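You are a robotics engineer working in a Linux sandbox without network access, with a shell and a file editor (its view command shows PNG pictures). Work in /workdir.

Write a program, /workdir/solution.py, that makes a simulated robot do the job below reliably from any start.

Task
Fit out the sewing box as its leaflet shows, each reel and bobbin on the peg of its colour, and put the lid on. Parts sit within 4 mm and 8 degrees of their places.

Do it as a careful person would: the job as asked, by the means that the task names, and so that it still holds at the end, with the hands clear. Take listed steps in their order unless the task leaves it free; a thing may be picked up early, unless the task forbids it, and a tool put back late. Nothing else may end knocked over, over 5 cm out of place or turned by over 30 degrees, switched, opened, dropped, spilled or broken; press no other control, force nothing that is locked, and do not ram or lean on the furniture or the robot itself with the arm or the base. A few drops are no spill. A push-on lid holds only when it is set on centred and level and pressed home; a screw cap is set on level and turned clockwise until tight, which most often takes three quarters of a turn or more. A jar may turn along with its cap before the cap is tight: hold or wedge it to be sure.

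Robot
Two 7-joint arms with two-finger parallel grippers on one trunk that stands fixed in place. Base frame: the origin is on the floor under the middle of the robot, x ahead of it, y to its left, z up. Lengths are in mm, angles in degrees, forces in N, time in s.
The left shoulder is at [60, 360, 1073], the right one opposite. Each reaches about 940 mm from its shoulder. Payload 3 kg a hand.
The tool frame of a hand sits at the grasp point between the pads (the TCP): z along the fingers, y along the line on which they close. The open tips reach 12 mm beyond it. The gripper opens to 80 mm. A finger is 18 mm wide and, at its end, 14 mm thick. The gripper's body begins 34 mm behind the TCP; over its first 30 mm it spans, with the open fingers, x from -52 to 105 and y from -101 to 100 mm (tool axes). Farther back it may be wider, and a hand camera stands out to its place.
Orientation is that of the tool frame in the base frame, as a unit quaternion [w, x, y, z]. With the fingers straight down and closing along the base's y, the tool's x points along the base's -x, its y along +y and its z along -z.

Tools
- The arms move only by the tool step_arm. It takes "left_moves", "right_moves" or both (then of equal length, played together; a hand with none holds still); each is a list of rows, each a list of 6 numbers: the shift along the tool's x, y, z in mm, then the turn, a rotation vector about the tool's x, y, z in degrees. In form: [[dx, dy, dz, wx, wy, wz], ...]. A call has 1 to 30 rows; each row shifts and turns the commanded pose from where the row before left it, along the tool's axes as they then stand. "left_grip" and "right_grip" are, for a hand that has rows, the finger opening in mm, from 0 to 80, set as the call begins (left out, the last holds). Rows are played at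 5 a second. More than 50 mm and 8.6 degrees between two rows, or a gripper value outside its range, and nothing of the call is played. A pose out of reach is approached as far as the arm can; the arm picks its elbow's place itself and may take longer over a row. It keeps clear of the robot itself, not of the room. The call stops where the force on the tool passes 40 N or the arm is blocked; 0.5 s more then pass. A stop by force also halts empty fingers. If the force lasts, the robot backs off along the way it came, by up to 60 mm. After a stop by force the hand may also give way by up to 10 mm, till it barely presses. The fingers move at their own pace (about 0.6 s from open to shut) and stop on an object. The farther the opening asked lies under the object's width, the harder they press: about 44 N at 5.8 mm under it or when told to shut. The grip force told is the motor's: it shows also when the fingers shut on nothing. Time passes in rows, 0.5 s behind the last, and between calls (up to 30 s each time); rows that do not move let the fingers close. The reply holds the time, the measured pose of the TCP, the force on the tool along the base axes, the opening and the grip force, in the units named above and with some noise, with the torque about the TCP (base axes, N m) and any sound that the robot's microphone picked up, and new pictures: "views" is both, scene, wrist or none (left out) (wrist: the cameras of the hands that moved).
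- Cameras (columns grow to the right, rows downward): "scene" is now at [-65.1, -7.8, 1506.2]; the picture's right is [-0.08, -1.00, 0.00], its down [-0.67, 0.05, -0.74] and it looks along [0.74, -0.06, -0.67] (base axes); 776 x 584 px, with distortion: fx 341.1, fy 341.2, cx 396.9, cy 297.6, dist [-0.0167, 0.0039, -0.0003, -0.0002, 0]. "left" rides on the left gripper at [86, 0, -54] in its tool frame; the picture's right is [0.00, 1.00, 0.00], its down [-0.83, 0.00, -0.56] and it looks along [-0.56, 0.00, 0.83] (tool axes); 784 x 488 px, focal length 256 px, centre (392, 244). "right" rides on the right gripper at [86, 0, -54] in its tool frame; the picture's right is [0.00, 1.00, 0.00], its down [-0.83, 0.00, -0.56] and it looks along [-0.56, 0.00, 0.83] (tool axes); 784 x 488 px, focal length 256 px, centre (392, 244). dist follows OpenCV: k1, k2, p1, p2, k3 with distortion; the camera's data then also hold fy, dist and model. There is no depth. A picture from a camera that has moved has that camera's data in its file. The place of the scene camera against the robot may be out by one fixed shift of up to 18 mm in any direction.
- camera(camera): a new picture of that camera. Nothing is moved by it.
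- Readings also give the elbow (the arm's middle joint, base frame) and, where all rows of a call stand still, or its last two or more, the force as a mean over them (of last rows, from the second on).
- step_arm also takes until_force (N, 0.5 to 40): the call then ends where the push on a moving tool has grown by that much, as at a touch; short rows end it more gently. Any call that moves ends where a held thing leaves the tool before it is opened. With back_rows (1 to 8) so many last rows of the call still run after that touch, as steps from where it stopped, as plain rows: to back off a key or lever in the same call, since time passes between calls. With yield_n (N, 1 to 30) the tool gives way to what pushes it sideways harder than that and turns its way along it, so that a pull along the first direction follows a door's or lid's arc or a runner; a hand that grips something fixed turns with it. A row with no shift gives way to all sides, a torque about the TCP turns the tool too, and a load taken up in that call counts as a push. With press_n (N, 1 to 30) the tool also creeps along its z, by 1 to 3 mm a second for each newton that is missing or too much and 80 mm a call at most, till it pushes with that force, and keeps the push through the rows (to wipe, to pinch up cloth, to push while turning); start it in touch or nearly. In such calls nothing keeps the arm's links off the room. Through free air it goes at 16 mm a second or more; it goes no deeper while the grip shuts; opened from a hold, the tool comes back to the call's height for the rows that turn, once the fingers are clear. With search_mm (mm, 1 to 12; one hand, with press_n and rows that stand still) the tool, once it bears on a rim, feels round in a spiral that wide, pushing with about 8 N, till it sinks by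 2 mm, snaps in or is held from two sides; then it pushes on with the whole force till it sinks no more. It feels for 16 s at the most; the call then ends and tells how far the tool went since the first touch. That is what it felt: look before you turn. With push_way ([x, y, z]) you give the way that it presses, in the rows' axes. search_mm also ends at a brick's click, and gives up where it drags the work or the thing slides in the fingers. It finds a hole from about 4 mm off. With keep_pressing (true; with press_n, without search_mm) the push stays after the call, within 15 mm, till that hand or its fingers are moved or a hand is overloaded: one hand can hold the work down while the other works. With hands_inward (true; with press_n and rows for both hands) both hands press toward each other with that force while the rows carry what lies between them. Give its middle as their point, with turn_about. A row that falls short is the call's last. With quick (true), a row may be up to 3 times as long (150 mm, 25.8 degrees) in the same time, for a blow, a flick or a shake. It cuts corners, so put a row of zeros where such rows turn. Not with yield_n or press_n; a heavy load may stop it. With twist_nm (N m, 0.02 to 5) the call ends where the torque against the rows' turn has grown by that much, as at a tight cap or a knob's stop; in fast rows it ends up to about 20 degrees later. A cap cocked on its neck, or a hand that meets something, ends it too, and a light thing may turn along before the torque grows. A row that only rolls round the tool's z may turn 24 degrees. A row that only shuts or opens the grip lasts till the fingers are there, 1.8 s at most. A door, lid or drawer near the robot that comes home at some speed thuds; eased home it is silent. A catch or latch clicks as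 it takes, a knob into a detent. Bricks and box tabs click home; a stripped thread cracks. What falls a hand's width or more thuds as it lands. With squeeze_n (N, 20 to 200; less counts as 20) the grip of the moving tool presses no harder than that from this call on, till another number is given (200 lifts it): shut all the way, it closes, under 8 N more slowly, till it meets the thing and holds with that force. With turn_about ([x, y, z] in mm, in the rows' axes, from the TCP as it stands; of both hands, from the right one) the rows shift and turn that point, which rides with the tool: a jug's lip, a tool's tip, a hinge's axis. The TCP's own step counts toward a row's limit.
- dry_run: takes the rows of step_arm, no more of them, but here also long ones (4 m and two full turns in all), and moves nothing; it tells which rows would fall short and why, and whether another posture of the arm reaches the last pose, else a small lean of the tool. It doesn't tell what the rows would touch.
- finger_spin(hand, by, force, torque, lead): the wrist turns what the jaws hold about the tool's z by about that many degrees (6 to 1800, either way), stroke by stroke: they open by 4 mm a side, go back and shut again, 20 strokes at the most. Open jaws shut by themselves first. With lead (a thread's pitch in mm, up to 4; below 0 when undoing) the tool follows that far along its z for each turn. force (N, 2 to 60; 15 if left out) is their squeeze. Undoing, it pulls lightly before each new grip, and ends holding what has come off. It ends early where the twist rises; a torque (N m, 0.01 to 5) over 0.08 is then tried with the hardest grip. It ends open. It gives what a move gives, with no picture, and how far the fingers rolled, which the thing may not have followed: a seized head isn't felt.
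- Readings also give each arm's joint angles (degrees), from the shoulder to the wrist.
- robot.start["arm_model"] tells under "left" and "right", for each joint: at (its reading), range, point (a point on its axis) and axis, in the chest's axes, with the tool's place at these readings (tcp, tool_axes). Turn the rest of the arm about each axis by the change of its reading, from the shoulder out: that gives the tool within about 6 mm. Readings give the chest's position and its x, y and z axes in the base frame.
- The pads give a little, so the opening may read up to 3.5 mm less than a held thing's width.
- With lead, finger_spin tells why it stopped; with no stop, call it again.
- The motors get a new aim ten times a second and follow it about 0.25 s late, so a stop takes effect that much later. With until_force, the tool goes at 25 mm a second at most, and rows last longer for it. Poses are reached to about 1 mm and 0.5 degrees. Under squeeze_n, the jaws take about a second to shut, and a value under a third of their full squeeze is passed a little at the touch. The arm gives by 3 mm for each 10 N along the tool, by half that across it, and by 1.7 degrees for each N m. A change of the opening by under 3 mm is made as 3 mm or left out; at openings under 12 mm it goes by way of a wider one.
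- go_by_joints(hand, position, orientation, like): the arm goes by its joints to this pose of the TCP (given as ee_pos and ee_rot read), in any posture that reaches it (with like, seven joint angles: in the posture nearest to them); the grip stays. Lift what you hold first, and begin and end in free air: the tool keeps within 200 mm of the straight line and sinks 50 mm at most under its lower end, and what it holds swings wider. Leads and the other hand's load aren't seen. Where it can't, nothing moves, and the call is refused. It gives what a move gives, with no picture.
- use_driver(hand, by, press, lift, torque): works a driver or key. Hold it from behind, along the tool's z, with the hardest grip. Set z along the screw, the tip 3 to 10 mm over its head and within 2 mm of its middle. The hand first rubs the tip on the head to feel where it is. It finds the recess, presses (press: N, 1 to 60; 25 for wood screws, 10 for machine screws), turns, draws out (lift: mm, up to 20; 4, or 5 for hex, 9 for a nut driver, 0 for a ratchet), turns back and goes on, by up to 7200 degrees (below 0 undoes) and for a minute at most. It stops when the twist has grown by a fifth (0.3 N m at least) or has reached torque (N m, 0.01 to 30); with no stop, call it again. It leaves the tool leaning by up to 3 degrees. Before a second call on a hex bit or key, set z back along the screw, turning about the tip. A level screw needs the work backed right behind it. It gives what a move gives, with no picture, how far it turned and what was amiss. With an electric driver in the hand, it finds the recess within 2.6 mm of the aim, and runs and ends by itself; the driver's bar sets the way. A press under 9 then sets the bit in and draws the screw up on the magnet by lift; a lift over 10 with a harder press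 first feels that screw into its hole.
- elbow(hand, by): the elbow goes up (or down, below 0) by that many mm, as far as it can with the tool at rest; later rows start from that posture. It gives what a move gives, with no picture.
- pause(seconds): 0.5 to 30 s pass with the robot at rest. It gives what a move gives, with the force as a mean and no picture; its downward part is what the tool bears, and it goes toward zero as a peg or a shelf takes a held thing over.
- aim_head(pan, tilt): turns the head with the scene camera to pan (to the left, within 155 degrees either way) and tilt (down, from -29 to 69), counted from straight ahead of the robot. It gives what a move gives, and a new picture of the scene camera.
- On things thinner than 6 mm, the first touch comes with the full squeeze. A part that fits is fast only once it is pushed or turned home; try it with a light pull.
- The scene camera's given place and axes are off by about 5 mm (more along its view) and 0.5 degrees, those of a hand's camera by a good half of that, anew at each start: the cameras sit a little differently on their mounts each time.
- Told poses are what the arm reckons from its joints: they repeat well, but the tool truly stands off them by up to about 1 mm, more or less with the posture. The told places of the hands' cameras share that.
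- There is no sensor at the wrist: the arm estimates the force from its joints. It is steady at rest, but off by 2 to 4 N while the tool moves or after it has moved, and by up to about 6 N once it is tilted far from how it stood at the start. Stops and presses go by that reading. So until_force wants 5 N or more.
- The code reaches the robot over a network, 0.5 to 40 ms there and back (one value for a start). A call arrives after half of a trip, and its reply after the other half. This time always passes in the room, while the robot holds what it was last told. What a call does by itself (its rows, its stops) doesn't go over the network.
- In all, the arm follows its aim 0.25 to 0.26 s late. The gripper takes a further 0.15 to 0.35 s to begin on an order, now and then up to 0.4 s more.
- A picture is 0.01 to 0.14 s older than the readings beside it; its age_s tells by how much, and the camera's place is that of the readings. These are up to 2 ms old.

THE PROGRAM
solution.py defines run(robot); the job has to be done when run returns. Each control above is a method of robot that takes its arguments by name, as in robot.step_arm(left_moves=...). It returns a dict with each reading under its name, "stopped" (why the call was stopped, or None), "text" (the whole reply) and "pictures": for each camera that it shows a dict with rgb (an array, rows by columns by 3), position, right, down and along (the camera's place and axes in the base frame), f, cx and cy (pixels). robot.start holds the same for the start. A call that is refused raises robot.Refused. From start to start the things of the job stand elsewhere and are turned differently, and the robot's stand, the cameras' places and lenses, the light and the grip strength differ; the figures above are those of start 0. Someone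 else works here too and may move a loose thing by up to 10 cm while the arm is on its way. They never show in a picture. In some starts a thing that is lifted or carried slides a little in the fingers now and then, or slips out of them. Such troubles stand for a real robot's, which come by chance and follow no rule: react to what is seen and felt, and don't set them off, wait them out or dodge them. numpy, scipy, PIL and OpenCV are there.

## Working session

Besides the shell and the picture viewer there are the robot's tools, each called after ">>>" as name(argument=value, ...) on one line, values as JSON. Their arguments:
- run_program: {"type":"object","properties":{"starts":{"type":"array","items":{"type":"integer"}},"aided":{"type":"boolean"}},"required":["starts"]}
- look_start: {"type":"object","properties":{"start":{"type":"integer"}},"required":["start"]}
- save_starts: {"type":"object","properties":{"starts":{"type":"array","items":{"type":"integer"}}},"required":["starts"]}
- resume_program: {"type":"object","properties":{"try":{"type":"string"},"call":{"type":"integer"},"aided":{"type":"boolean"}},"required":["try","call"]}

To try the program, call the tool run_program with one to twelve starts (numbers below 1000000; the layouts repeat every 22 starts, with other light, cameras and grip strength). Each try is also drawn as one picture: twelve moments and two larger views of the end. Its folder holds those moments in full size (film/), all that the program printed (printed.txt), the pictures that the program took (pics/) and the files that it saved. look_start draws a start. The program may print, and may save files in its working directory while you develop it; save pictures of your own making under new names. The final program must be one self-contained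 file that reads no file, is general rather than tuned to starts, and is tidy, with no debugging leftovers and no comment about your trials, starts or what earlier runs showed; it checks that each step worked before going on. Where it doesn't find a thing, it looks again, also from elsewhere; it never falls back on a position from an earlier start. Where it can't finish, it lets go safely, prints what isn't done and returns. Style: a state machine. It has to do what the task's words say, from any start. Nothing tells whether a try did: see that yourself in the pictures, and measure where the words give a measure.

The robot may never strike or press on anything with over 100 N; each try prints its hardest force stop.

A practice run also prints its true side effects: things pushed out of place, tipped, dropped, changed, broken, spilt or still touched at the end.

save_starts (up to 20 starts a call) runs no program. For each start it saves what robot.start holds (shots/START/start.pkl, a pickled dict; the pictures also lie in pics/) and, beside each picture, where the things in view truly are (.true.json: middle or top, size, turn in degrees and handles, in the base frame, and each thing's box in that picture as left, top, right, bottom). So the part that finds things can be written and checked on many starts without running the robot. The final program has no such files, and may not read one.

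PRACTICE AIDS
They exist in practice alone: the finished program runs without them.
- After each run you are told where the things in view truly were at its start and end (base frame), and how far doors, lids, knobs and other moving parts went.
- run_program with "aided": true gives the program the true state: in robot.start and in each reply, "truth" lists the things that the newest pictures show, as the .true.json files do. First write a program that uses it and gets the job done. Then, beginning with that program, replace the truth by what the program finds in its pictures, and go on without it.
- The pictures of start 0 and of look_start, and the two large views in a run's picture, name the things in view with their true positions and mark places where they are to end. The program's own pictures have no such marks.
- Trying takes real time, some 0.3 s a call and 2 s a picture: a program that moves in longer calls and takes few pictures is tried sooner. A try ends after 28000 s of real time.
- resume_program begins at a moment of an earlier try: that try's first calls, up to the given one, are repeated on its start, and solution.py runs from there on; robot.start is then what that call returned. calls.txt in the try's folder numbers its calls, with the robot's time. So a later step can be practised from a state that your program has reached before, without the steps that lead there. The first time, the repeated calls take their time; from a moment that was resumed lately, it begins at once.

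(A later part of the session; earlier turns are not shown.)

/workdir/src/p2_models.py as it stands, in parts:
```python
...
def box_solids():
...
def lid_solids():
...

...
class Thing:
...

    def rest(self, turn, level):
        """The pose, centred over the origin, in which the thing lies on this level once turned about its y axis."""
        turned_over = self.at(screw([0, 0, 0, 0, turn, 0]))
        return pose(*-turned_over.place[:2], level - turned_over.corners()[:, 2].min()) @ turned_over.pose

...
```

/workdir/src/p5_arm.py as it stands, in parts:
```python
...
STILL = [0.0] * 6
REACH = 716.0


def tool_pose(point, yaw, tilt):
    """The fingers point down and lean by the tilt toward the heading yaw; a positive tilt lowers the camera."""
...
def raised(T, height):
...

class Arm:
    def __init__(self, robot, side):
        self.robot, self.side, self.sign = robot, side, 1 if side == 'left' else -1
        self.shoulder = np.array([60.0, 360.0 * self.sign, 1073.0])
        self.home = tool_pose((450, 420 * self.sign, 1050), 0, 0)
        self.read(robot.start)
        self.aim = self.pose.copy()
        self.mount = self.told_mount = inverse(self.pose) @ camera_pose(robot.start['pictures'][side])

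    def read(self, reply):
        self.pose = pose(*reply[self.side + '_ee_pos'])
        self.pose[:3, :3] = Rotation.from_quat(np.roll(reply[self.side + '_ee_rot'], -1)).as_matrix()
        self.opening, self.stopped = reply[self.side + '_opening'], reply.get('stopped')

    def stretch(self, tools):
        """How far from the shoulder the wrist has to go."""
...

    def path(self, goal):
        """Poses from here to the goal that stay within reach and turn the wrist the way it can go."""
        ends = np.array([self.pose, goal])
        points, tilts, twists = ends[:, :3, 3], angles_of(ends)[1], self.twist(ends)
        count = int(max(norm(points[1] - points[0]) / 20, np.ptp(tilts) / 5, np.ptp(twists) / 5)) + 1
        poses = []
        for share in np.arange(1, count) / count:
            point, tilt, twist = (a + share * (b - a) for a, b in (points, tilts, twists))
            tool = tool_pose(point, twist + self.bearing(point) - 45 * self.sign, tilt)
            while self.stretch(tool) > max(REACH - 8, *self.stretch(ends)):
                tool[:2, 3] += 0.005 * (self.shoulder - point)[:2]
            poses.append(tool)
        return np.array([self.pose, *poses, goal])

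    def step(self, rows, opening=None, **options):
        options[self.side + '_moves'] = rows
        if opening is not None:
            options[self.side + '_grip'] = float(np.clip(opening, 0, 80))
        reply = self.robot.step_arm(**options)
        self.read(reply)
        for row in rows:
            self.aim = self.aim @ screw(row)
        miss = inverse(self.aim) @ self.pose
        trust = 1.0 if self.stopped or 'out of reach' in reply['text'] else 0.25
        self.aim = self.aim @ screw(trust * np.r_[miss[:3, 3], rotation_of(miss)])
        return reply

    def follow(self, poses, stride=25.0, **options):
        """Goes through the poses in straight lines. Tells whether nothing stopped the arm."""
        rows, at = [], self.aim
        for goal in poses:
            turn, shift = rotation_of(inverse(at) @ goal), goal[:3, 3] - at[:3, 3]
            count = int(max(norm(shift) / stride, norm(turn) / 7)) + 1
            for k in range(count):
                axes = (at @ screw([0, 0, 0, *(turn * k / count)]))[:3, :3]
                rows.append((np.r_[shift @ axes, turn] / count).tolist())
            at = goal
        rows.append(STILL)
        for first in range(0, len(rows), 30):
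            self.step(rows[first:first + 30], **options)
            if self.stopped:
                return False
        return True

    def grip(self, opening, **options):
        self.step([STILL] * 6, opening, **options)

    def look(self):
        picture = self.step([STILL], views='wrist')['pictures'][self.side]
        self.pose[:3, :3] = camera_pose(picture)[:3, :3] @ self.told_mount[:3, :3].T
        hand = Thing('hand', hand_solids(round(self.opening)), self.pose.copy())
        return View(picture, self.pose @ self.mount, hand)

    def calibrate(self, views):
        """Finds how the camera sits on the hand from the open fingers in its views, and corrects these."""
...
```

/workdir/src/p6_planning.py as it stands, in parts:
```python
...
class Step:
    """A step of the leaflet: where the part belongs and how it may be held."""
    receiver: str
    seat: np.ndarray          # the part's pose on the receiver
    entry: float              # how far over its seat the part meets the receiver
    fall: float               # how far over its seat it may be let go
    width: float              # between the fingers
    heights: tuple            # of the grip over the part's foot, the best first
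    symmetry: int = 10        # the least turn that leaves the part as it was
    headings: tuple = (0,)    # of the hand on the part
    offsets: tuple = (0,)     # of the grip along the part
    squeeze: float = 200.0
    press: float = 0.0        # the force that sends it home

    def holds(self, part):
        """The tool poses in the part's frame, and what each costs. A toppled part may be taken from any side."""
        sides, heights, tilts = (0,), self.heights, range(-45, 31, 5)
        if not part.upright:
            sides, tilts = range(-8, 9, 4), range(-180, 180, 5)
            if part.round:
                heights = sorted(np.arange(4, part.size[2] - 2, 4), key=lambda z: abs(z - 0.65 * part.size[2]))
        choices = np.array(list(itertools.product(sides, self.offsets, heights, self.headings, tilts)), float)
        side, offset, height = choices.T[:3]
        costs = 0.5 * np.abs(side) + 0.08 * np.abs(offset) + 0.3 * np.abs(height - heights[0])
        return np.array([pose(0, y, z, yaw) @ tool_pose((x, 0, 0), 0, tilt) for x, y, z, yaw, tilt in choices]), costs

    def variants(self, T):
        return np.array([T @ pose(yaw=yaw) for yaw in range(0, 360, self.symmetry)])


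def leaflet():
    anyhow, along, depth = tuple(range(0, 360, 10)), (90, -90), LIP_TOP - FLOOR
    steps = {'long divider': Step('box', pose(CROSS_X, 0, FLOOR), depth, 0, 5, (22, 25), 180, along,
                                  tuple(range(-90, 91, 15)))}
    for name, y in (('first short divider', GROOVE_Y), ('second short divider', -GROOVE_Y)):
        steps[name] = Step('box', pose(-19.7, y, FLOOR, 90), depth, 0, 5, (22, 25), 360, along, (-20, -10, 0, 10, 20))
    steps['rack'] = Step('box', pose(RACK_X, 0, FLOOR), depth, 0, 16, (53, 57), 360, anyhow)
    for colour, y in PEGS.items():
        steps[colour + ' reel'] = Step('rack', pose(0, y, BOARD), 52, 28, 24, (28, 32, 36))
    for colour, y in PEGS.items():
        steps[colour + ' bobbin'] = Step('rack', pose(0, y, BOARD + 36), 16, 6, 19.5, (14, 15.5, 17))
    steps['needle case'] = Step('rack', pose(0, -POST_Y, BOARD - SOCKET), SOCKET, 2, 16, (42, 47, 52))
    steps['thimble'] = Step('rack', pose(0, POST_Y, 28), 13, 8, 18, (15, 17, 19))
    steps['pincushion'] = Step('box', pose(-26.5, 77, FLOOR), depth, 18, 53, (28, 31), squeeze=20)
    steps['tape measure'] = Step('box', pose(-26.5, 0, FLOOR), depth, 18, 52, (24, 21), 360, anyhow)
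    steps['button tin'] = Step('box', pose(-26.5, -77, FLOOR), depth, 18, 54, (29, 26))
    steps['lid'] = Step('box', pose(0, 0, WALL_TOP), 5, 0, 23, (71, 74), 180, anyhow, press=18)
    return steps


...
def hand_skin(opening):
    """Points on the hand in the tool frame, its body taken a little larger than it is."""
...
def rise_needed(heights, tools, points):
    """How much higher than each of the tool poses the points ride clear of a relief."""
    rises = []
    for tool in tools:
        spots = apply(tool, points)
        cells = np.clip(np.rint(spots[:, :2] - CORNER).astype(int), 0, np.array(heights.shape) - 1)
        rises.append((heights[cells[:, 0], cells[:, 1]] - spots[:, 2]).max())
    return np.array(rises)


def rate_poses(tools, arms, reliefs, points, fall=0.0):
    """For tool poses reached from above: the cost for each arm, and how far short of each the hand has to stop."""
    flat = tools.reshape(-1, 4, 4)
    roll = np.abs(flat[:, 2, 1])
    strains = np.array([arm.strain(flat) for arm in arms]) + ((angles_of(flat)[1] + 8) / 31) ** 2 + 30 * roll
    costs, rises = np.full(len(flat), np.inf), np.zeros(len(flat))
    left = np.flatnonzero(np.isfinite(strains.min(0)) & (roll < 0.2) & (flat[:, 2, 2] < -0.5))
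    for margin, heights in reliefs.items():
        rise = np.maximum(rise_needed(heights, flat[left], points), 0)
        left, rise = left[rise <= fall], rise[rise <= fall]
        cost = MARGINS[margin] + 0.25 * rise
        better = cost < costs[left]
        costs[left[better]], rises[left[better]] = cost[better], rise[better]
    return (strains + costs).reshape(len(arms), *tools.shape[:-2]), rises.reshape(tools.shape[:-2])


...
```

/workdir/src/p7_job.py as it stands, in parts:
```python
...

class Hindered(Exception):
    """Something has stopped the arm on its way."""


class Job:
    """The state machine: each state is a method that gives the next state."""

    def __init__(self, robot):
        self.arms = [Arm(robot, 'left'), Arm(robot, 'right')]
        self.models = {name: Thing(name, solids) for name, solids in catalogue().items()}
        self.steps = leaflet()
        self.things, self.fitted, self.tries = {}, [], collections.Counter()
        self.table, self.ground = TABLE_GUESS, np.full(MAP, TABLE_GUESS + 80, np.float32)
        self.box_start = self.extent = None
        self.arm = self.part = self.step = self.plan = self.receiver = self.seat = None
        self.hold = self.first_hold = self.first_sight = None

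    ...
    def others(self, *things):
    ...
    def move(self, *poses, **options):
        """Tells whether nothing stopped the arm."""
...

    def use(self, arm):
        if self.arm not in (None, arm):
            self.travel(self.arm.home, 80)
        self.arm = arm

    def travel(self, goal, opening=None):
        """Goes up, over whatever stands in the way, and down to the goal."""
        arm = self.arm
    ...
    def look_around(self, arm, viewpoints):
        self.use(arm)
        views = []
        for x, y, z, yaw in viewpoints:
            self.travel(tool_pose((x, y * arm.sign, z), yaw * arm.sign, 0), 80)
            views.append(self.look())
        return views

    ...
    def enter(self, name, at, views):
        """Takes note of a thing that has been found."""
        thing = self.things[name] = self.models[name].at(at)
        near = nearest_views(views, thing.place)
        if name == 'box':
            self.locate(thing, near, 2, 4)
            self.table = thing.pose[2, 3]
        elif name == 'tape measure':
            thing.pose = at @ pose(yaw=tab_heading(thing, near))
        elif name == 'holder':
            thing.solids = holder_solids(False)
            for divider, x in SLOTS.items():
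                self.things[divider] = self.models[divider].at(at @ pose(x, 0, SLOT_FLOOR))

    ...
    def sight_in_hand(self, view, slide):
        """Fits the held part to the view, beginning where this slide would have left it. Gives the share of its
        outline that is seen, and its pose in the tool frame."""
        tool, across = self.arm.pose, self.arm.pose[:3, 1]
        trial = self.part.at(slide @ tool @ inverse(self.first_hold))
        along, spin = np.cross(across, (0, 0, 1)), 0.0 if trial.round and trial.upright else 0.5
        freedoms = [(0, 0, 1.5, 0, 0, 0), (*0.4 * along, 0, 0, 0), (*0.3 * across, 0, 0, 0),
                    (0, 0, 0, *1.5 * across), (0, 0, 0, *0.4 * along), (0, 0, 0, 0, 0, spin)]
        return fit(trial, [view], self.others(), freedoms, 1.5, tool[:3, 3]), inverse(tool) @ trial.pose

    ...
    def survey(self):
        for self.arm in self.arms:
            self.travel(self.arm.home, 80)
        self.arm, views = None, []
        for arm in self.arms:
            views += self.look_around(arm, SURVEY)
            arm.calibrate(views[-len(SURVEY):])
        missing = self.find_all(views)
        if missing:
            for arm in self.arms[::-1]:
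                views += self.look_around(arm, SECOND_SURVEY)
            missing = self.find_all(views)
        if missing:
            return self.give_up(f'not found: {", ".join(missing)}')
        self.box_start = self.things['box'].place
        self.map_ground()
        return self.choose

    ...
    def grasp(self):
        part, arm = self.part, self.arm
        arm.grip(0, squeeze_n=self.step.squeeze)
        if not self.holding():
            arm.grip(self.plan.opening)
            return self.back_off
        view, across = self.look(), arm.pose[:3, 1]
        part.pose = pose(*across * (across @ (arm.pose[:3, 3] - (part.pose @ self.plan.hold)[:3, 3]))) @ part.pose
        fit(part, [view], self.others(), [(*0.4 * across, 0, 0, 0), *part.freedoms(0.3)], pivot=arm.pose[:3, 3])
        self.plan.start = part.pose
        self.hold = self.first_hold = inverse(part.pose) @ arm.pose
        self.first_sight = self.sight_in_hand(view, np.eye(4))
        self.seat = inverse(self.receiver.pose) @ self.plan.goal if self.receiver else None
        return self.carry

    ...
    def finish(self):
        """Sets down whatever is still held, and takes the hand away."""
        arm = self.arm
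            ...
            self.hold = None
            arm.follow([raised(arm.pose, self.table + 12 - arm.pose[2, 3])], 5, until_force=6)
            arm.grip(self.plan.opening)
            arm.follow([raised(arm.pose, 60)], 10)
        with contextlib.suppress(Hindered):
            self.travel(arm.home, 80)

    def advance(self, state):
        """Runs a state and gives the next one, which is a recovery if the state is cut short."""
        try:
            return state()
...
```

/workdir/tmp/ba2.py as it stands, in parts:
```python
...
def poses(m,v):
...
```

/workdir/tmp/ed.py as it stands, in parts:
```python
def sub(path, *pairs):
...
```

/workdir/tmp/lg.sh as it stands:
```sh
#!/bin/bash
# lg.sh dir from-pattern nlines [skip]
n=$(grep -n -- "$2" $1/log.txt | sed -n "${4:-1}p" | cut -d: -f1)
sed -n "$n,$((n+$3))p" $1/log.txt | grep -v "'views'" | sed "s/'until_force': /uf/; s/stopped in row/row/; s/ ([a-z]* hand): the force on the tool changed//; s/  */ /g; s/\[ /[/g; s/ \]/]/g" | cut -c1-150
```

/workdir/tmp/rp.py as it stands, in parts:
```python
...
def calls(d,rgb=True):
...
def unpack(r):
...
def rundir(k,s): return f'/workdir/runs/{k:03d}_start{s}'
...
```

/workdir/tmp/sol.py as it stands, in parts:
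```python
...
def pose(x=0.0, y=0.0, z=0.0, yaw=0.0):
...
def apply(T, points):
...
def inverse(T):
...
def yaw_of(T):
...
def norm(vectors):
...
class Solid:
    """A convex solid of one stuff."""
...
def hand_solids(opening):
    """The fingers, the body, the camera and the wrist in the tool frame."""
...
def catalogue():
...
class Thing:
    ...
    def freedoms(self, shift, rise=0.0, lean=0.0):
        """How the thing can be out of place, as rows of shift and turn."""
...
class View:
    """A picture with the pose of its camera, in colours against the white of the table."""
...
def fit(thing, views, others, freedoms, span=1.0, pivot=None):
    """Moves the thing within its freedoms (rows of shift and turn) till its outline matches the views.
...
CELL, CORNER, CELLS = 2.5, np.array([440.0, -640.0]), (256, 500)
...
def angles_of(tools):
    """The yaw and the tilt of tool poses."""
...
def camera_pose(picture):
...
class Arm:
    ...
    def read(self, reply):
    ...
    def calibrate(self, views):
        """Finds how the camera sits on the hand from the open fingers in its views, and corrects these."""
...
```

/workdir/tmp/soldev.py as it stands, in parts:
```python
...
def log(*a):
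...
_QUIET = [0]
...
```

View /workdir/tmp/a.png

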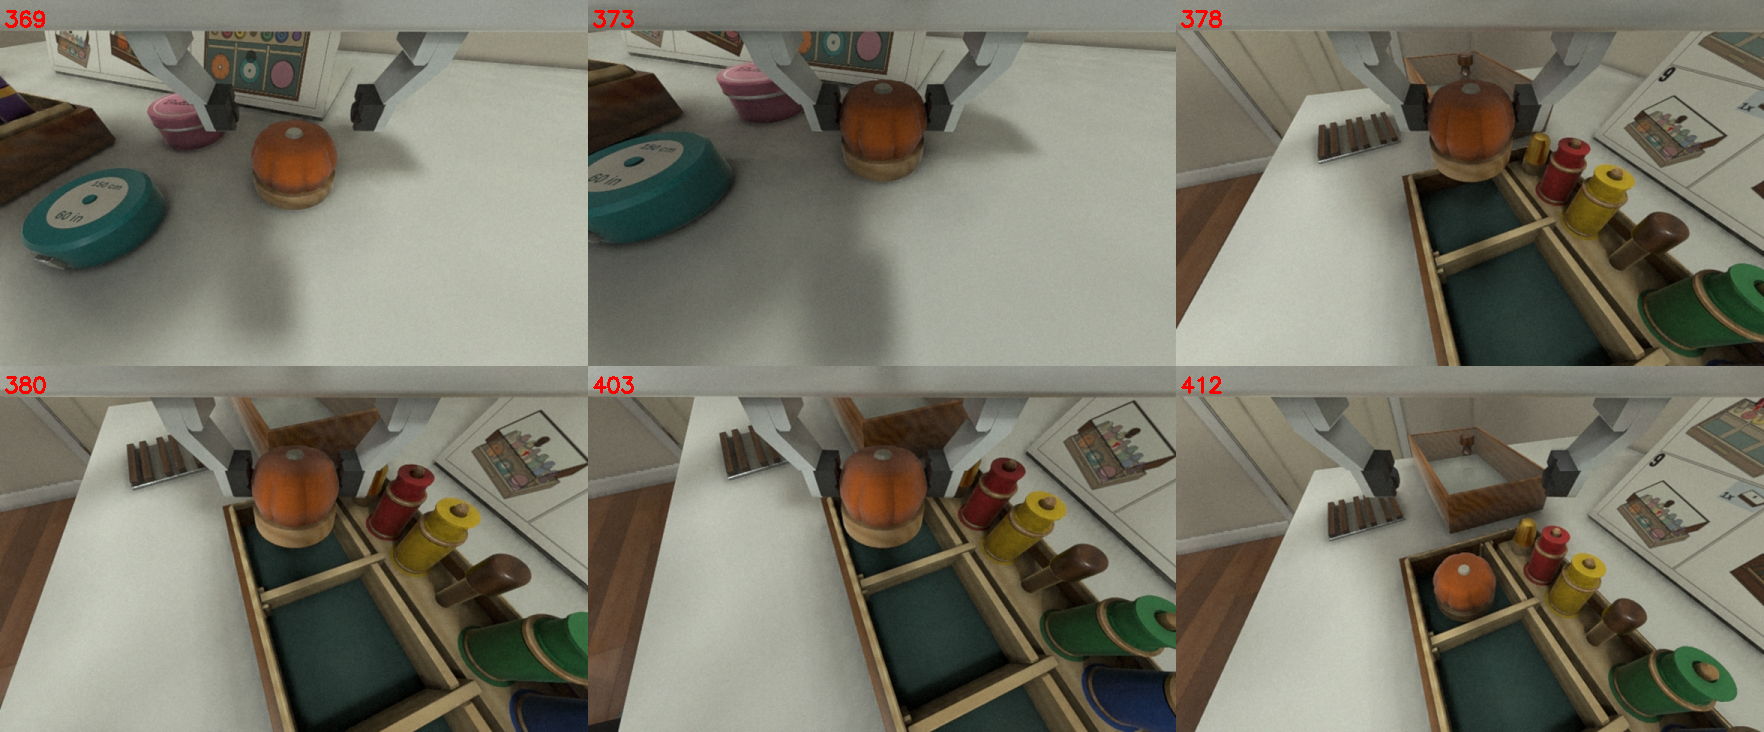

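```bash
cd /workdir/tmp; cat > j2.py <<'E'
from rp import *
for k,s in [(15,24),(15,26),(15,27),(15,28),(12,24),(12,26),(12,27),(12,28),(12,31),(12,37)]:
    C=calls(rundir(k,s))
    for h in('left','right'):
        J=np.array([c[2][h+'_joint angles'] for c in C]);P=np.array([c[2][h+'_ee_pos'] for c in C])
        w=P[:,0]>560
        print(k,s,h,'start',J[0],'min',J[w].min(0).round(),'max',J[w].max(0).round())
        fl=np.flatnonzero((np.abs(J[:,0])>100)&(np.abs(np.r_[0,J[:-1,0]])<=100))
        for i in fl: print('   flip',i,J[i-2],J[i-1],J[i],P[i-1],P[i])
E
python j2.py; ./lg.sh ../runs/015_start27 "STATE release pincushion" 45
```

```text
15 24 left start [ 31.8 -15.3   8.9 134.7   2.7  60.4  39. ] min [ -27.   15.  -15.   51.  -68.   29. -134.] max [ 30.  80.  37. 119.  18.  67. 107.]
15 24 right start [  1.8 -21.    4.7 148.7   2.1  52.3   4.9] min [ -52.   14.  -35.   23.  -54.   16. -134.] max [ 42.  83.  59. 130.  25.  79. 119.]
15 26 left start [ 19.9  -9.9   5.7 130.8   1.2  59.1  25. ] min [ -3.  14. -32.  53.  -9.  20. -93.] max [ 63.  71.  20. 122.  24.  61.  34.]
15 26 right start [  3.7  -3.1   1.2 126.8   0.1  56.3   4.8] min [ -50.   -3.  -10.   40.  -94.    4. -146.] max [ 25.  93.  62. 127.  15.  72. 110.]
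   flip 326 [ -7.4  69.2  49.7  56.7 -45.6  67.5 -35.4] [ -7.4  69.2  49.7  56.7 -45.6  67.5 -35.4] [-133.    41.1  128.8  146.   -33.6   66.8   18.7] [ 809.8 -105.6  868.7] [ 449.5 -419.9 1049.5]
15 27 left start [ 20.3   7.5   5.4 115.1  -0.8  57.5  26.2] min [ -1.   8. -26.  53. -11.  18. -88.] max [ 60.  72.  23. 126.  21.  70.  38.]
15 27 right start [ -5.6 -16.4   0.8 135.6   0.2  60.7  -5. ] min [ -16.   14.  -28.   24.  -13.   -4. -174.] max [ 50.  82.  24. 123.  46.  82.  32.]
15 28 left start [17.2 24.9  4.  94.6 -1.9 60.6 21.8] min [  -3.  -94. -132.   38.  -95.   23. -190.] max [164.  84.  11. 124.  64.  96.  76.]
   flip 419 [ 43.6 -38.6 -48.2 146.2 -30.9  65.3  16.7] [ 43.6 -38.5 -48.2 146.2 -30.9  65.3  16.7] [ 154.8  -62.7 -129.    67.8  -43.8   66.2  -40.7] [ 450.1  419.7 1050.7] [820.9 275.9 891.2]
15 28 right start [  0.5 -13.5   2.6 144.2   0.9  49.3   2.5] min [ -62.    9.  -27.   52.  -70.    6. -141.] max [ 35.  80.  55. 133.  26. 109. 112.]
12 24 left start [ 31.8 -15.3   8.9 134.7   2.7  60.4  39. ] min [ -36.   15.  -22.   54.  -75.   16. -143.] max [ 36.  79.  53. 119.  21.  71. 114.]
12 24 right start [  1.8 -21.    4.7 148.7   2.1  52.3   4.9] min [ -13.   14.  -44.   59.  -49.   11. -167.] max [ 62.  72.  28. 131.  77.  63.  33.]
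   flip 455 [  59.4   53.8  -41.8   87.7    6.8   43.2 -101.9] [  59.4   53.8  -41.8   87.7    6.8   43.3 -101.9] [ 117.1   40.  -130.2  146.    32.5   66.3  -35.1] [738.1 -87.3 864.9] [ 449.8 -418.8 1051.2]
12 26 left start [ 19.9  -9.9   5.7 130.8   1.2  59.1  25. ] min [   0.   14.  -32.   58.   -1.   24. -102.] max [ 66.  70.   4. 123.  47.  60.  23.]
12 26 right start [  3.7  -3.1   1.2 126.8   0.1  56.3   4.8] min [ -28.   -3.   -7.   57.  -53.   -4. -166.] max [ 28.  72.  33. 127.  38.  92.  32.]
12 27 left start [ 20.3   7.5   5.4 115.1  -0.8  57.5  26.2] min [-12.   8. -28.  60. -16.   8. -90.] max [ 62.  70.  31. 126.  22.  60.  43.]
12 27 right start [ -5.6 -16.4   0.8 135.6   0.2  60.7  -5. ] min [ -35.   14.  -47.   58.  -10.    8. -158.] max [ 58.  70.  36. 129.  87.  63.  34.]
   flip 440 [ 57.   54.8 -41.1  82.7  12.9  50.8 -98.8] [ 57.   54.9 -41.1  82.6  12.9  50.8 -98.8] [ 115.9   40.2 -129.3  145.7   33.1   66.6  -35.9] [737.6 -84.7 865.2] [ 451.  -420.  1049.9]
12 28 left start [17.2 24.9  4.  94.6 -1.9 60.6 21.8] min [ -3.  14. -14.  59. -16.  30. -83.] max [ 36.  66.   8. 116.  15.  67.  22.]
12 28 right start [  0.5 -13.5   2.6 144.2   0.9  49.3   2.5] min [ -7.  14.   2.  59.  -8.  46. -40.] max [ 25.  65.  10. 117.  -1.  61.  32.]
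12 31 left start [ 29.6  -1.3   5.  131.3   0.2  50.   34.5] min [  6.  14. -12.  87.   3.  49. -45.] max [ 27.  37.  -4. 117.   9.  56.   8.]
12 31 right start [  2.  -32.8   1.1 148.6   0.6  64.3   2.5] min [ -6.  14.   0.  62. -16.  39. -68.] max [ 28.  68.  29. 116.  -0.  56.  33.]
12 37 left start [ 25.4  -2.7   4.8 123.5   0.3  59.2  30. ] min [   5.   14.  -58.   56.    1.   27. -113.] max [ 62.  75.  -2. 123.  51.  63.  24.]
12 37 right start [  1.7 -24.9   0.6 142.2   0.3  62.7   2.1] min [ -38.   14.    0.   60.  -48.    0. -141.] max [ 30.  71.  42. 139.  -0.  67.  26.]
STATE release pincushion
 #409 r 6 {'right_grip': 63.0} t772 [739.1, 67.7, 790.0] F [-1.5, 1.6, -1.4] o 63.2 
 #410 r 7 t774 [739.7, 68.1, 819.1] F [-0.5, 1.0, -0.8] o 63.2 
 #411 r 3 {'right_grip': 80.0} t775 [740.0, 67.6, 864.0] F [-1.7, 0.7, -1.1] o 80.0 
STATE check pincushion
 fit box [412] sup 0.27 at [766.92 -8.17 741.63] d [0.77 0.42 1.15] [0. 0. 0.07]
 fit pincushion [412] sup 0.55 at [735.2 68.7 748.38] d [-3.82 0.5 -0.1] [0.02 1.18 -0.]
STATE search_again pincushion
 #413 r 10 {'right_grip': 80.0} t778 [719.4, -2.1, 900.2] F [-0.7, 1.3, -2.0] o 80.0 
 #415 r 7 {'right_grip': 80.0} t781 [757.3, 44.4, 899.1] F [-0.3, 2.2, -1.8] o 80.0 OUT_OF_REACH
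 #417 r 10 {'right_grip': 80.0} t782 [752.4, 53.8, 900.1] F [-1.8, 1.4, -1.8] o 80.0 OUT_OF_REACH
 fit box [416, 418, 414] sup 0.72 at [761.91 -6.41 740.48] d [-4.24 2.18 0.] [0. 0. 1.6]
 fit box [416, 418, 414] sup 0.75 at [761.93 -6.43 740.36] d [0.02 -0.03 -0.13] [0. 0. 0.01]
 fit pincushion [416, 418, 414] sup 0.58 at [735.37 68.69 747.61] d [2.72 -0.87 -0.74] [-0.7 -1.87 0.]
 search pincushion (array([1001.3, -33.8, 741.4]), 0, 0) 0.31
 search pincushion (array([991.5, -31.8, 768.]), -20, 90) 0.40
 search pincushion (array([1006.3, -35. , 776.9]), 0, 180) 0.31
 search pincushion (array([734.4, 68.6, 749.4]), 0, 0) 0.51
 search pincushion (array([969.6, -195.7, 776.]), 49, 90) 0.36
 search pincushion (array([994.4, -33.7, 784.9]), 0, 180) 0.31
 search pincushion (array([983.3, -32.1, 763.4]), 0, 0) 0.44
 search pincushion (array([975. , -6.4, 790.]), -101, 90) 0.35
 search pincushion (array([972.6, -30.1, 798.9]), 0, 180) 0.32
 fit pincushion [416, 418, 414] sup 0.64 at [735.55 68.11 745.9] d [1.15 -0.54 -3.48] [-7.53 0.76 0.06]
 fit pincushion [416, 418, 414] sup 0.64 at [735.51 68.01 744.8] d [-3.51 -0.19 -3.68] [-8.54 3.3 0.05]
 fit pincushion [416, 418, 414] sup 0.63 at [735.6 68.04 745.76] d [2.95 -1.52 -2.6] [-8.17 0.78 0.]
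 fit pincushion [416, 418, 414] sup 0.62 at [735.8 68.2 746.46] d [3.15 -1.36 -8.65] [-6.2 -1.75 0.08]
 fit pincushion [416, 418, 414] sup 0.37 at [737.88 71.06 763.09] d [5.23 1.5 1.23] [23.09 -6.32 -0.19]
 fit pincushion [416, 418, 414] sup 0.36 at [738.27 71.68 760.24] d [5.62 2.12 -8.36] [25.7 -3.06 0.05]
 fit pincushion [416, 418, 414] sup 0.44 at [736.1 68.72 767.99] d [3.45 -0.83 -7.37] [-10.99 0.44 -0.11]
STATE choose pincushion
STATE make_way pincushion
STATE finish pincushion
 #419 r 30 {'right_grip': 80.0} t799 [448.4, -417.7, 1052.5] F [-1.6, 1.2, -2.7] o 80.0 
 #420 r 1 {'right_grip': 80.0} t800 [448.2, -418.0, 1052.7] F [-1.6, -0.6, -2.1] o 80.0 
END 14 {'align': 2, 'thimble': 2, 'pincushion': 2}
```

```bash
cd /workdir/tmp; python - <<'E'
from rp import *
C=calls(rundir(15,24))
for k in (467,468,469,470): print(C[k][2]['text'].replace('\n','|')[:520],'\n')
ims=[np.ascontiguousarray(list(unpack(C[k][2])['pictures'].values())[0]['rgb'][::-1,::-1,::-1]) for k in (465,474)]
cv2.imwrite('a.png',cv2.resize(np.hstack(ims),None,fx=1.15,fy=1.15,interpolation=cv2.INTER_CUBIC))
E
ls ../runs/015_start24 ../runs/015_start24/film
```

```text
t: 875.5|left_ee_pos: [762.9, -9.8, 841.5]|left_ee_rot: [-0.043, 0.95, 0.257, 0.17]|left_contact_force: [0.4, -0.4, -2.0]|left_torque: [0.17, 0.04, 0.0]|left_opening: 22.7|left_gripper_force: 45.0|left_joint angles: [14.9, 60.2, 25.2, 65.7, -49.0, 54.7, -95.1]|left_elbow: [352.2, 245.8, 1165.0]|right_ee_pos: [450.7, -420.8, 1050.9]|right_ee_rot: [-0.001, -0.002, 1.0, 0.001]|right_contact_force: [-0.4, -2.0, 1.4]|right_torque: [-0.06, -0.02, -0.04]|right_opening: 79.9|right_gripper_force: 0.0|right_joint angles: [-2 

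t: 876.4|left_ee_pos: [762.0, -10.0, 841.5]|left_ee_rot: [-0.042, 0.951, 0.256, 0.17]|left_contact_force: [-0.8, 1.4, 3.0]|left_torque: [0.32, 0.19, 0.1]|left_opening: 22.7|left_gripper_force: 45.3|left_joint angles: [14.8, 60.1, 25.2, 66.0, -49.1, 54.6, -94.9]|left_elbow: [351.8, 246.1, 1166.1]|right_ee_pos: [450.6, -420.8, 1050.9]|right_ee_rot: [-0.001, -0.002, 1.0, 0.001]|right_contact_force: [-0.4, -2.0, 1.4]|right_torque: [-0.07, -0.01, -0.05]|right_opening: 79.9|right_gripper_force: 0.1|right_joint angles: [- 

t: 878.2|left_ee_pos: [762.1, -10.0, 841.4]|left_ee_rot: [-0.042, 0.951, 0.256, 0.17]|left_contact_force: [-2.7, 3.0, 10.2]|left_torque: [0.1, 0.18, -0.09]|left_opening: 22.7|left_gripper_force: 45.0|left_joint angles: [14.9, 60.2, 25.1, 65.8, -49.1, 54.6, -95.0]|left_elbow: [351.9, 245.9, 1164.9]|right_ee_pos: [450.3, -420.7, 1051.1]|right_ee_rot: [-0.001, -0.002, 1.0, 0.001]|right_contact_force: [-0.4, -2.0, 1.4]|right_torque: [-0.07, -0.01, -0.04]|right_opening: 79.9|right_gripper_force: 0.0|right_joint angles:  

t: 879.1|left_ee_pos: [762.1, -10.0, 841.4]|left_ee_rot: [-0.042, 0.951, 0.256, 0.17]|left_contact_force: [1.4, 0.1, 1.3]|left_torque: [0.11, 0.08, 0.0]|left_opening: 22.7|left_gripper_force: 45.0|left_joint angles: [14.9, 60.1, 25.1, 66.0, -49.0, 54.5, -94.9]|left_elbow: [352.0, 246.0, 1166.1]|right_ee_pos: [450.6, -420.8, 1050.9]|right_ee_rot: [-0.001, -0.002, 1.0, 0.001]|right_contact_force: [-0.4, -2.0, 1.4]|right_torque: [-0.07, -0.01, -0.05]|right_opening: 79.9|right_gripper_force: 0.0|right_joint angles: [-2 

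../runs/015_start24:
calls.pkl
calls.txt
film
film.png
log.txt
pics
printed.txt
solution.py

../runs/015_start24/film:
00_0s.png
01_41s.png
02_79s.png
03_117s.png
04_170s.png
05_213s.png
06_297s.png
07_371s.png
08_512s.png
09_702s.png
10_780s.png
11_892s.png
```

View /workdir/tmp/a.png

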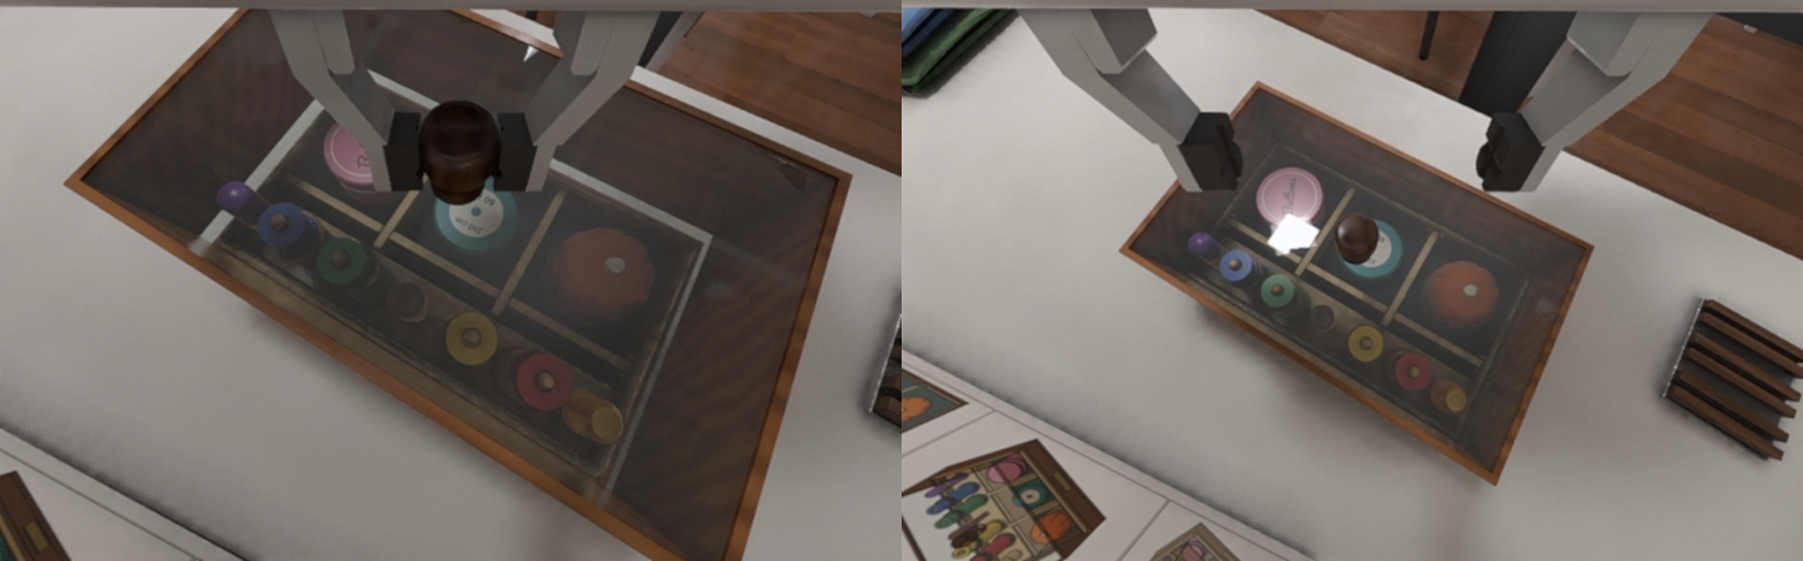

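```bash
cd /workdir/tmp; cat > sq.py <<'E'
from rp import *
soldev._QUIET[0]=1
def views_for(run,s):
    C=calls(rundir(run,s));L=open(rundir(run,s)+'/log.txt').read().split('STATE grasp pincushion')[1].split('\n')
    k=int([l for l in L if 'views' in l][0].split('#')[1].split()[0])
    class R: start=unpack(C[0][2])
    kw=C[k][1];side='left' if 'left_moves' in kw else 'right'
    at=[l for l in L if 'fit pinc' in l][0].split('at [')[1].split(']')[0].split()
    # calibrate from survey views
    arm=Arm(R(),side);vs=[]
    def mk(i):
        r=unpack(C[i][2]);arm.read(r);p=r['pictures'][side];arm.pose[:3,:3]=camera_pose(p)[:3,:3]@arm.told_mount[:3,:3].T
        return View(p,arm.pose@arm.mount,Thing('hand',hand_solids(round(arm.opening)),arm.pose.copy()))
    idx=[i for i in range(1,40) if side in C[i][2]['pictures']][:4]
    arm.calibrate([mk(i) for i in idx])
    v=mk(k);return v,np.array(at,float),arm.pose.copy(),arm.opening
ims=[]
for s in (27,24,26,28):
    v,at,tool,o=views_for(15,s);yaw=angles_of(tool)[0];base=catalogue()['pincushion'];res=[]
    for sx in (1,1.04,1.08):
      for sy in (o/53,o/53+.03,.92,1):
        for sz in (1,1.04,1.08):
            t=Thing('pincushion',[Solid(q.corners*(sx,sy,sz),q.stuff) for q in base],pose(*at,yaw))
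            sup=fit(t,[v],[],t.freedoms(.5));res.append((round(sup,2),sx,round(sy,2),sz,(t.pose[:3,3]-at).round(1).tolist()))
    print(s,o,sorted(res)[::-1][:4])
E
python sq.py
```

```text
27 44.2 [(np.float64(0.63), 1.04, 0.86, 1, [0.5, 0.1, 0.0]), (np.float64(0.57), 1, 0.83, 1.04, [-0.5, -0.3, 0.0]), (np.float64(0.54), 1.08, 0.86, 1, [0.6, 0.2, 0.0]), (np.float64(0.53), 1, 0.86, 1, [-0.4, -0.2, 0.0])]
24 44.0 [(np.float64(0.66), 1.04, 0.86, 1, [0.4, 0.1, 0.0]), (np.float64(0.64), 1, 0.86, 1, [0.3, -0.0, 0.0]), (np.float64(0.6), 1.04, 0.83, 1, [0.4, -0.0, 0.0]), (np.float64(0.53), 1, 0.83, 1.04, [-0.5, -0.3, 0.0])]
26 44.6 [(np.float64(0.58), 1.04, 0.84, 1, [-0.4, 0.0, 0.0]), (np.float64(0.55), 1, 0.84, 1.08, [0.6, -0.2, 0.0]), (np.float64(0.54), 1.04, 0.87, 1, [-0.6, 0.1, 0.0]), (np.float64(0.53), 1.04, 0.84, 1.04, [-0.3, -0.1, 0.0])]
28 45.0 [(np.float64(0.61), 1, 0.85, 1.04, [0.2, 0.1, 0.0]), (np.float64(0.58), 1, 0.85, 1, [-0.5, 0.1, 0.0]), (np.float64(0.55), 1.04, 0.85, 1, [-0.5, 0.2, 0.0]), (np.float64(0.5), 1, 0.88, 1.04, [0.5, 0.2, 0.0])]
```

```bash
cd /workdir/runs; ls; ls 010_start31; for d in 010_*; do echo $d $(grep -il "left the tool" $d/* 2>/dev/null); done; grep -h "left the tool\|held thing" 012_*/log.txt | cut -c1-200; head -c 1500 010_start31/printed.txt
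```

```text
002_start1
004_start0
005_start0
006_start0
007_start0
008_start0
008_start1
008_start10
008_start2
008_start3
008_start4
008_start5
008_start6
008_start7
008_start8
008_start9
009_start11
009_start12
009_start13
009_start14
009_start15
009_start16
009_start17
009_start18
009_start19
009_start20
009_start21
010_start24
010_start25
010_start26
010_start27
010_start28
010_start29
010_start30
010_start31
010_start32
010_start33
010_start34
010_start35
011_start8
012_start24
012_start26
012_start27
012_start28
012_start31
012_start37
013_start0
014_start0
015_start24
015_start26
015_start27
015_start28
calls.txt
film
film.png
log.txt
pics
printed.txt
solution.py
010_start24
010_start25 010_start25/log.txt
010_start26
010_start27
010_start28
010_start29
010_start30
010_start31 010_start31/log.txt
010_start32
010_start33
010_start34
010_start35
  #202 r 21  t389 [715.8, -398.8, 817.2] F [-0.3, -2.5, -0.5] o 0.0 STOP stopped in row 6 (right hand): the held thing left the tool; 
RESYNC
RESYNC
RESYNC
```

```bash
cd /workdir/runs; grep -n -B6 -A3 "left the tool" 010_start25/log.txt 010_start31/log.txt | cut -c1-230 | sed 's/^010_start//' | head -70; ../tmp/lg.sh 012_start37 "STATE grasp green reel" 14
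```

```text
25/log.txt-16-left_gripper_force: 0.1
25/log.txt-17-left_joint angles: [2.3, -25.9, -10.6, 147.9, -5.4, 57.7, -4.3]
25/log.txt-18-left_elbow: [-4.1, 378.0, 1393.1]
25/log.txt-19-right_ee_pos: [793.5, -323.1, 809.1]
25/log.txt-20-right_ee_rot: [-0.001, 0.15, 0.989, -0.001]
25/log.txt-21-right_contact_force: [0.5, -
25/log.txt:22:needle case 143.0 25.4 ([0, 1, 24], 1, 15.2, None) ([0, 0, 24], 1, 15.2, None) ([0, 0, 23], 1, 15.2, None) ([0, 0, 24], 0, 15.2, None) ([2, -2, 41], 0, 0.0, 'stopped in row 5 (right hand): the held thing lef
--
31/log.txt-7-left_gripper_force: 0.0
31/log.txt-8-left_joint angles: [9.4, -26.6, -17.4, 147.9, -9.1, 58.0, -1.4]
31/log.txt-9-left_elbow: [-6.0, 396.0, 1390.9]
31/log.txt-10-right_ee_pos: [589.8, -236.8, 860.8]
31/log.txt-11-right_ee_rot: [0.0, -0.113, 0.994, -0.002]
31/log.txt-12-right_contact_force: [-0.1, 0.4
31/log.txt:13:cotton reel 8.7 37.4 ([0, 0, 14], 0, 24.0, None) ([-1, 0, 103], 0, 0.0, 'stopped in row 5 (right hand): the held thing left the tool; the commanded pose is now the measured one') ([-48, -103, 104], 0, 0.0, N
31/log.txt-14-plastic bobbin 26.0 37.1 ([0, 0, 9], 0, 18.9, None) ([0, -1, 9], 0, 18.9, None) ([0, 0, 9], 0, 18.9, None) ([0, -1, 9], 0, 18.9, None) ([0, 0, 9], 0, 18.9, None)
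31/log.txt-15-cotton reel 41.1 28.7 ([-1, 0, 29], 0, 0.0, None) ([0, 0, 103], 0, 0.0, None) ([-42, -106, 104], 0, 0.0, None) ([0, -1, 103], 0, 0.0, None) ([0, 1, 29], 0, 0.0, None)
31/log.txt-16-plastic bobbin 56.3 36.6 ([0, 0, 8], 0, 19.0, None) ([0, 0, 8], 0, 19.0, None) ([-1, 0, 9], 0, 19.0, None) ([0, 0, 8], 0, 19.0, None) ([0, 0, 8], 0, 19.0, None)
--
31/log.txt-27-left_gripper_force: 0.0
31/log.txt-28-left_joint angles: [9.3, -26.6, -17.3, 147.9, -9.0, 58.0, -1.4]
31/log.txt-29-left_elbow: [-6.0, 396.0, 1390.9]
31/log.txt-30-right_ee_pos: [844.2, -292.7, 845.5]
31/log.txt-31-right_ee_rot: [0.084, -0.043, 0.996, 0.004]
31/log.txt-32-right_contact_force: [-1.0, 
31/log.txt:33:brass thimble 120.3 36.6 ([1, 0, 9], 0, 17.4, None) ([15, 0, 93], 0, 0.0, 'stopped in row 5 (right hand): the held thing left the tool; the commanded pose is now the measured one') ([-187, -230, 132], 0, 0.0
31/log.txt-34-needle case 136.8 36.5 ([0, 0, 24], 1, 14.7, None) ([-1, 0, 24], 1, 14.7, None) ([0, 0, 24], 1, 14.7, None) ([-1, 0, 24], 1, 14.7, None) ([-1, 0, 24], 1, 14.7, None)
STATE grasp green reel
 #198 r 6 {'squeeze_n': 200.0, 'right_grip': 0.0} t384 [689.3, -469.6, 769.8] F [0.1, -0.3, 0.8] o 23.8 
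 fit green reel [199] sup 0.87 at [688.86 -469.84 740.92] d [-0.06 0.07 0.] [0. 0. 0.]
 fit green reel [199] sup 0.85 at [688.77 -469.92 741.03] d [-0.09 -0.07 0.11] [0.15 -0.17 -0.]
STATE carry green reel
 #200 r 5 t387 [689.3, -469.6, 784.4] F [0.2, -0.1, -2.1] o 23.8 
 #201 r 2 t388 [689.0, -469.8, 793.1] F [0.3, -0.9, -1.7] o 23.8 
 #202 r 21 t389 [715.8, -398.8, 817.2] F [-0.3, -2.5, -0.5] o 0.0 STOP row 6 (right hand): the held thing left the tool; 
STATE dropped green reel
 #203 r 3 t390 [715.5, -398.4, 856.8] F [-0.4, -0.4, 0.5] o 0.0 
STATE search_again green reel
 #204 r 9 {'right_grip': 80.0} t393 [668.9, -530.2, 899.6] F [0.3, 0.2, 0.2] o 79.8 
 #206 r 13 {'right_grip': 80.0} t397 [669.1, -430.1, 899.9] F [-0.7, -1.3, 0.8] o 79.8 
```

```bash
cd /workdir/tmp; cat ed.py; python - <<'E'
from ed import sub
# ---- arms: home with the shoulder on one side, posture reset, reach
sub('p5_arm.py',
"""REACH = 716.0
""","""REACH = 716.0
POSTURE = [0.0, 15.0, 0.0, 120.0, 0.0, 55.0, 0.0]
""",
"tool_pose((450, 420 * self.sign, 1050), 0, 0)","tool_pose((650, 430 * self.sign, 1020), 0, 0)",
"""        self.opening, self.stopped = reply[self.side + '_opening'], reply.get('stopped')
""","""        self.opening, self.joints = reply[self.side + '_opening'], reply[self.side + '_joint angles']
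        self.stopped, self.short = reply.get('stopped'), 'out of reach' in reply['text']
""",
"""    def path(self, goal):
""","""    def drawn_in(self, tool, stretch=REACH - 8):
        \"\"\"The pose moved toward the shoulder as far as it takes to need no more than this stretch.\"\"\"
        while self.stretch(tool) > stretch:
            tool = pose(*0.005 * (self.shoulder - tool[:3, 3])[:2]) @ tool
        return tool

    def path(self, goal):
""",
"""            while self.stretch(tool) > max(REACH - 8, *self.stretch(ends)):
                tool[:2, 3] += 0.005 * (self.shoulder - point)[:2]
            poses.append(tool)
""","""            poses.append(self.drawn_in(tool, max(REACH - 8, *self.stretch(ends))))
""",
"trust = 1.0 if self.stopped or 'out of reach' in reply['text'] else 0.25","trust = 1.0 if self.stopped or self.short else 0.25",
"""            if self.stopped:
                return False
        return True
""","""            if self.stopped:
                return False
        if self.short and norm(self.pose[:3, 3] - at[:3, 3]) > 3:
            raise Hindered
        return True

    def unwind(self):
        \"\"\"Goes by the joints to the home pose, in a posture far from their limits.\"\"\"
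        orientation = np.roll(Rotation.from_matrix(self.home[:3, :3]).as_quat(), 1)
        with contextlib.suppress(self.robot.Refused):
            self.read(self.robot.go_by_joints(hand=self.side, position=self.home[:3, 3].tolist(),
                                              orientation=orientation.tolist(), like=POSTURE))
            self.aim = self.pose.copy()
""",
"""class Arm:
""","""class Hindered(Exception):
    \"\"\"Something has stopped the arm on its way.\"\"\"


class Arm:
""")
sub('p7_job.py',
'''class Hindered(Exception):
    """Something has stopped the arm on its way."""


''','',
"""    def use(self, arm):
        if self.arm not in (None, arm):
            self.travel(self.arm.home, 80)
        self.arm = arm
""","""    def use(self, arm):
        \"\"\"Sends the arm last used home, if another is to work or if its shoulder has wound up.\"\"\"
        if self.arm and (self.arm is not arm or max(abs(self.arm.joints[0]), abs(self.arm.joints[2])) > 100):
            self.travel(self.arm.home, 80)
            self.arm.unwind()
        self.arm = arm
""",
"self.travel(tool_pose((x, y * arm.sign, z), yaw * arm.sign, 0), 80)","self.travel(arm.drawn_in(tool_pose((x, y * arm.sign, z), yaw * arm.sign, 0)), 80)",
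"""        for self.arm in self.arms:
            self.travel(self.arm.home, 80)
        self.arm, views = None, []
""","""        for self.arm in self.arms:
            self.arm.unwind()
            self.travel(self.arm.home, 80)
        self.arm, views = None, []
""",
"self.hold = self.first_hold = self.first_sight = None","self.hold = self.first_hold = self.first_sight = self.held_shape = None",
"trial = self.part.at(slide @ tool @ inverse(self.first_hold))","trial = self.held_shape.at(slide @ tool @ inverse(self.first_hold))",
"""        fit(part, [view], self.others(), [(*0.4 * across, 0, 0, 0), *part.freedoms(0.3)], pivot=arm.pose[:3, 3])
        self.plan.start = part.pose
""","""        self.held_shape = part.squashed((arm.opening + 1) / self.step.width) if self.step.soft else part
        fit(self.held_shape, [view], self.others(), [(*0.4 * across, 0, 0, 0), *part.freedoms(0.3)], 1, arm.pose[:3, 3])
        self.plan.start = part.pose = self.held_shape.pose
""",
"arm.grip(0, squeeze_n=self.step.squeeze)","arm.grip(0, squeeze_n=20 if self.step.soft else 200)",
"""        elif name == 'tape measure':
""","""        elif name == 'lid' and abs(yaw_of(at)) > 90:
            thing.pose = at @ pose(yaw=180)
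        elif name == 'tape measure':
""",
"""            arm.follow([raised(arm.pose, self.table + 12 - arm.pose[2, 3])], 5, until_force=6)
            arm.grip(self.plan.opening)
            arm.follow([raised(arm.pose, 60)], 10)
        with contextlib.suppress(Hindered):
            self.travel(arm.home, 80)
""","""            with contextlib.suppress(Hindered):
                self.move(raised(arm.pose, self.table + 12 - arm.pose[2, 3]), stride=5, until_force=6)
            arm.grip(self.plan.opening)
            self.move(raised(arm.pose, 60), stride=10)
        self.travel(arm.home, 80)
""")
sub('p2_models.py',
"""    def rest(self, turn, level):
""","""    def squashed(self, share):
        \"\"\"The thing as it looks when pinched along its y axis to this share of its width.\"\"\"
        scale = (share ** -0.2, share, 1)
        return Thing(self.name, [Solid(solid.corners * scale, solid.stuff) for solid in self.solids], self.pose)

    def rest(self, turn, level):
""")
sub('p6_planning.py',
"    squeeze: float = 200.0\n","    soft: bool = False\n",
"(28, 31), squeeze=20)","(28, 31), soft=True)",
"(71, 74), 180, anyhow, press=18)","(71, 74), 360, anyhow, press=18)",
"""        choices = np.array(list(itertools.product(sides, self.offsets, heights, self.headings, tilts)), float)
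        side, offset, height = choices.T[:3]
        costs = 0.5 * np.abs(side) + 0.08 * np.abs(offset) + 0.3 * np.abs(height - heights[0])
        return np.array([pose(0, y, z, yaw) @ tool_pose((x, 0, 0), 0, tilt) for x, y, z, yaw, tilt in choices]), costs
""","""        spots = list(itertools.product(sides, self.offsets, heights, self.headings))
        costs = [0.5 * abs(x) + 0.08 * abs(y) + 0.3 * abs(z - heights[0]) for x, y, z, _ in spots]
        frames = np.array([pose(0, y, z, yaw) @ pose(x) for x, y, z, yaw in spots])
        holds = frames[:, None] @ np.array([tool_pose((0, 0, 0), 0, tilt) for tilt in tilts])
        return holds.reshape(-1, 4, 4), np.repeat(costs, len(tilts))
""",
"sides, tilts = range(-8, 9, 4), range(-180, 180, 5)","sides, tilts = (0, -4.5, 4.5, -7, 7, -9.5, 9.5), range(-180, 180, 5)",
"""    rises = []
    for tool in tools:
        spots = apply(tool, points)
        cells = np.clip(np.rint(spots[:, :2] - CORNER).astype(int), 0, np.array(heights.shape) - 1)
        rises.append((heights[cells[:, 0], cells[:, 1]] - spots[:, 2]).max())
    return np.array(rises)
""","""    rises, points = np.zeros(len(tools)), np.c_[points, np.ones(len(points))].T.astype(np.float32)
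    for first in range(0, len(tools), 200):
        x, y, z = (pose(*-CORNER) @ tools[first:first + 200])[:, :3].astype(np.float32).transpose(1, 0, 2) @ points
        rises[first:first + 200] = (cv2.remap(heights, y, x, cv2.INTER_NEAREST, None, cv2.BORDER_REPLICATE) - z).max(1)
    return rises
""",
"""    for margin, heights in reliefs.items():
        rise = np.maximum""","""    left = left[rise_needed(reliefs[min(reliefs)], flat[left], points[::19]) <= fall]
    for margin, heights in reliefs.items():
        rise = np.maximum""")
E
./build.sh dev; python -c "
from dev import *
print(len(hand_skin(30)), len(Thing('l',lid_solids()).skin), len(Thing('l',box_solids()).skin))"; timeout 500 python plansim.py 0 5 6 15
```

```text
def sub(path, *pairs):
    p='/workdir/src/'+path; s=open(p).read()
    for a,b in zip(pairs[::2],pairs[1::2]):
        assert s.count(a)>=1, (path, a[:70])
        s=s.replace(a,b)
    open(p,'w').write(s)
5274 25004 20276
0 2 PULL17 ld:r7/20/20@-60 PULL25 rr:r6/30/30^0 t:r14/30/30^5 p:r6/-25/-25^16 bt:r5/-20/-20^14 l:l2/10/10
5 2 PULL41 ld:l6/5/5@45 rr:r6/30/30^0 yr:l7/20/20^8 yb:r5/25/25 RELAY bt:r5/-20/-20^14 l:l0/5/5
6 2 PULL11 ld:l13/5/5@90 fsd:l2/0/0@10 ssd:l4/10/10@20 PULL31 rr:r6/30/30^0 t:r14/30/30^5 p:r6/-25/-25^16 l:l1/-5/-5
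15 2 PULL9 PULL33 bt:r7/-40/-40^15 l:l2/-25/-25
```

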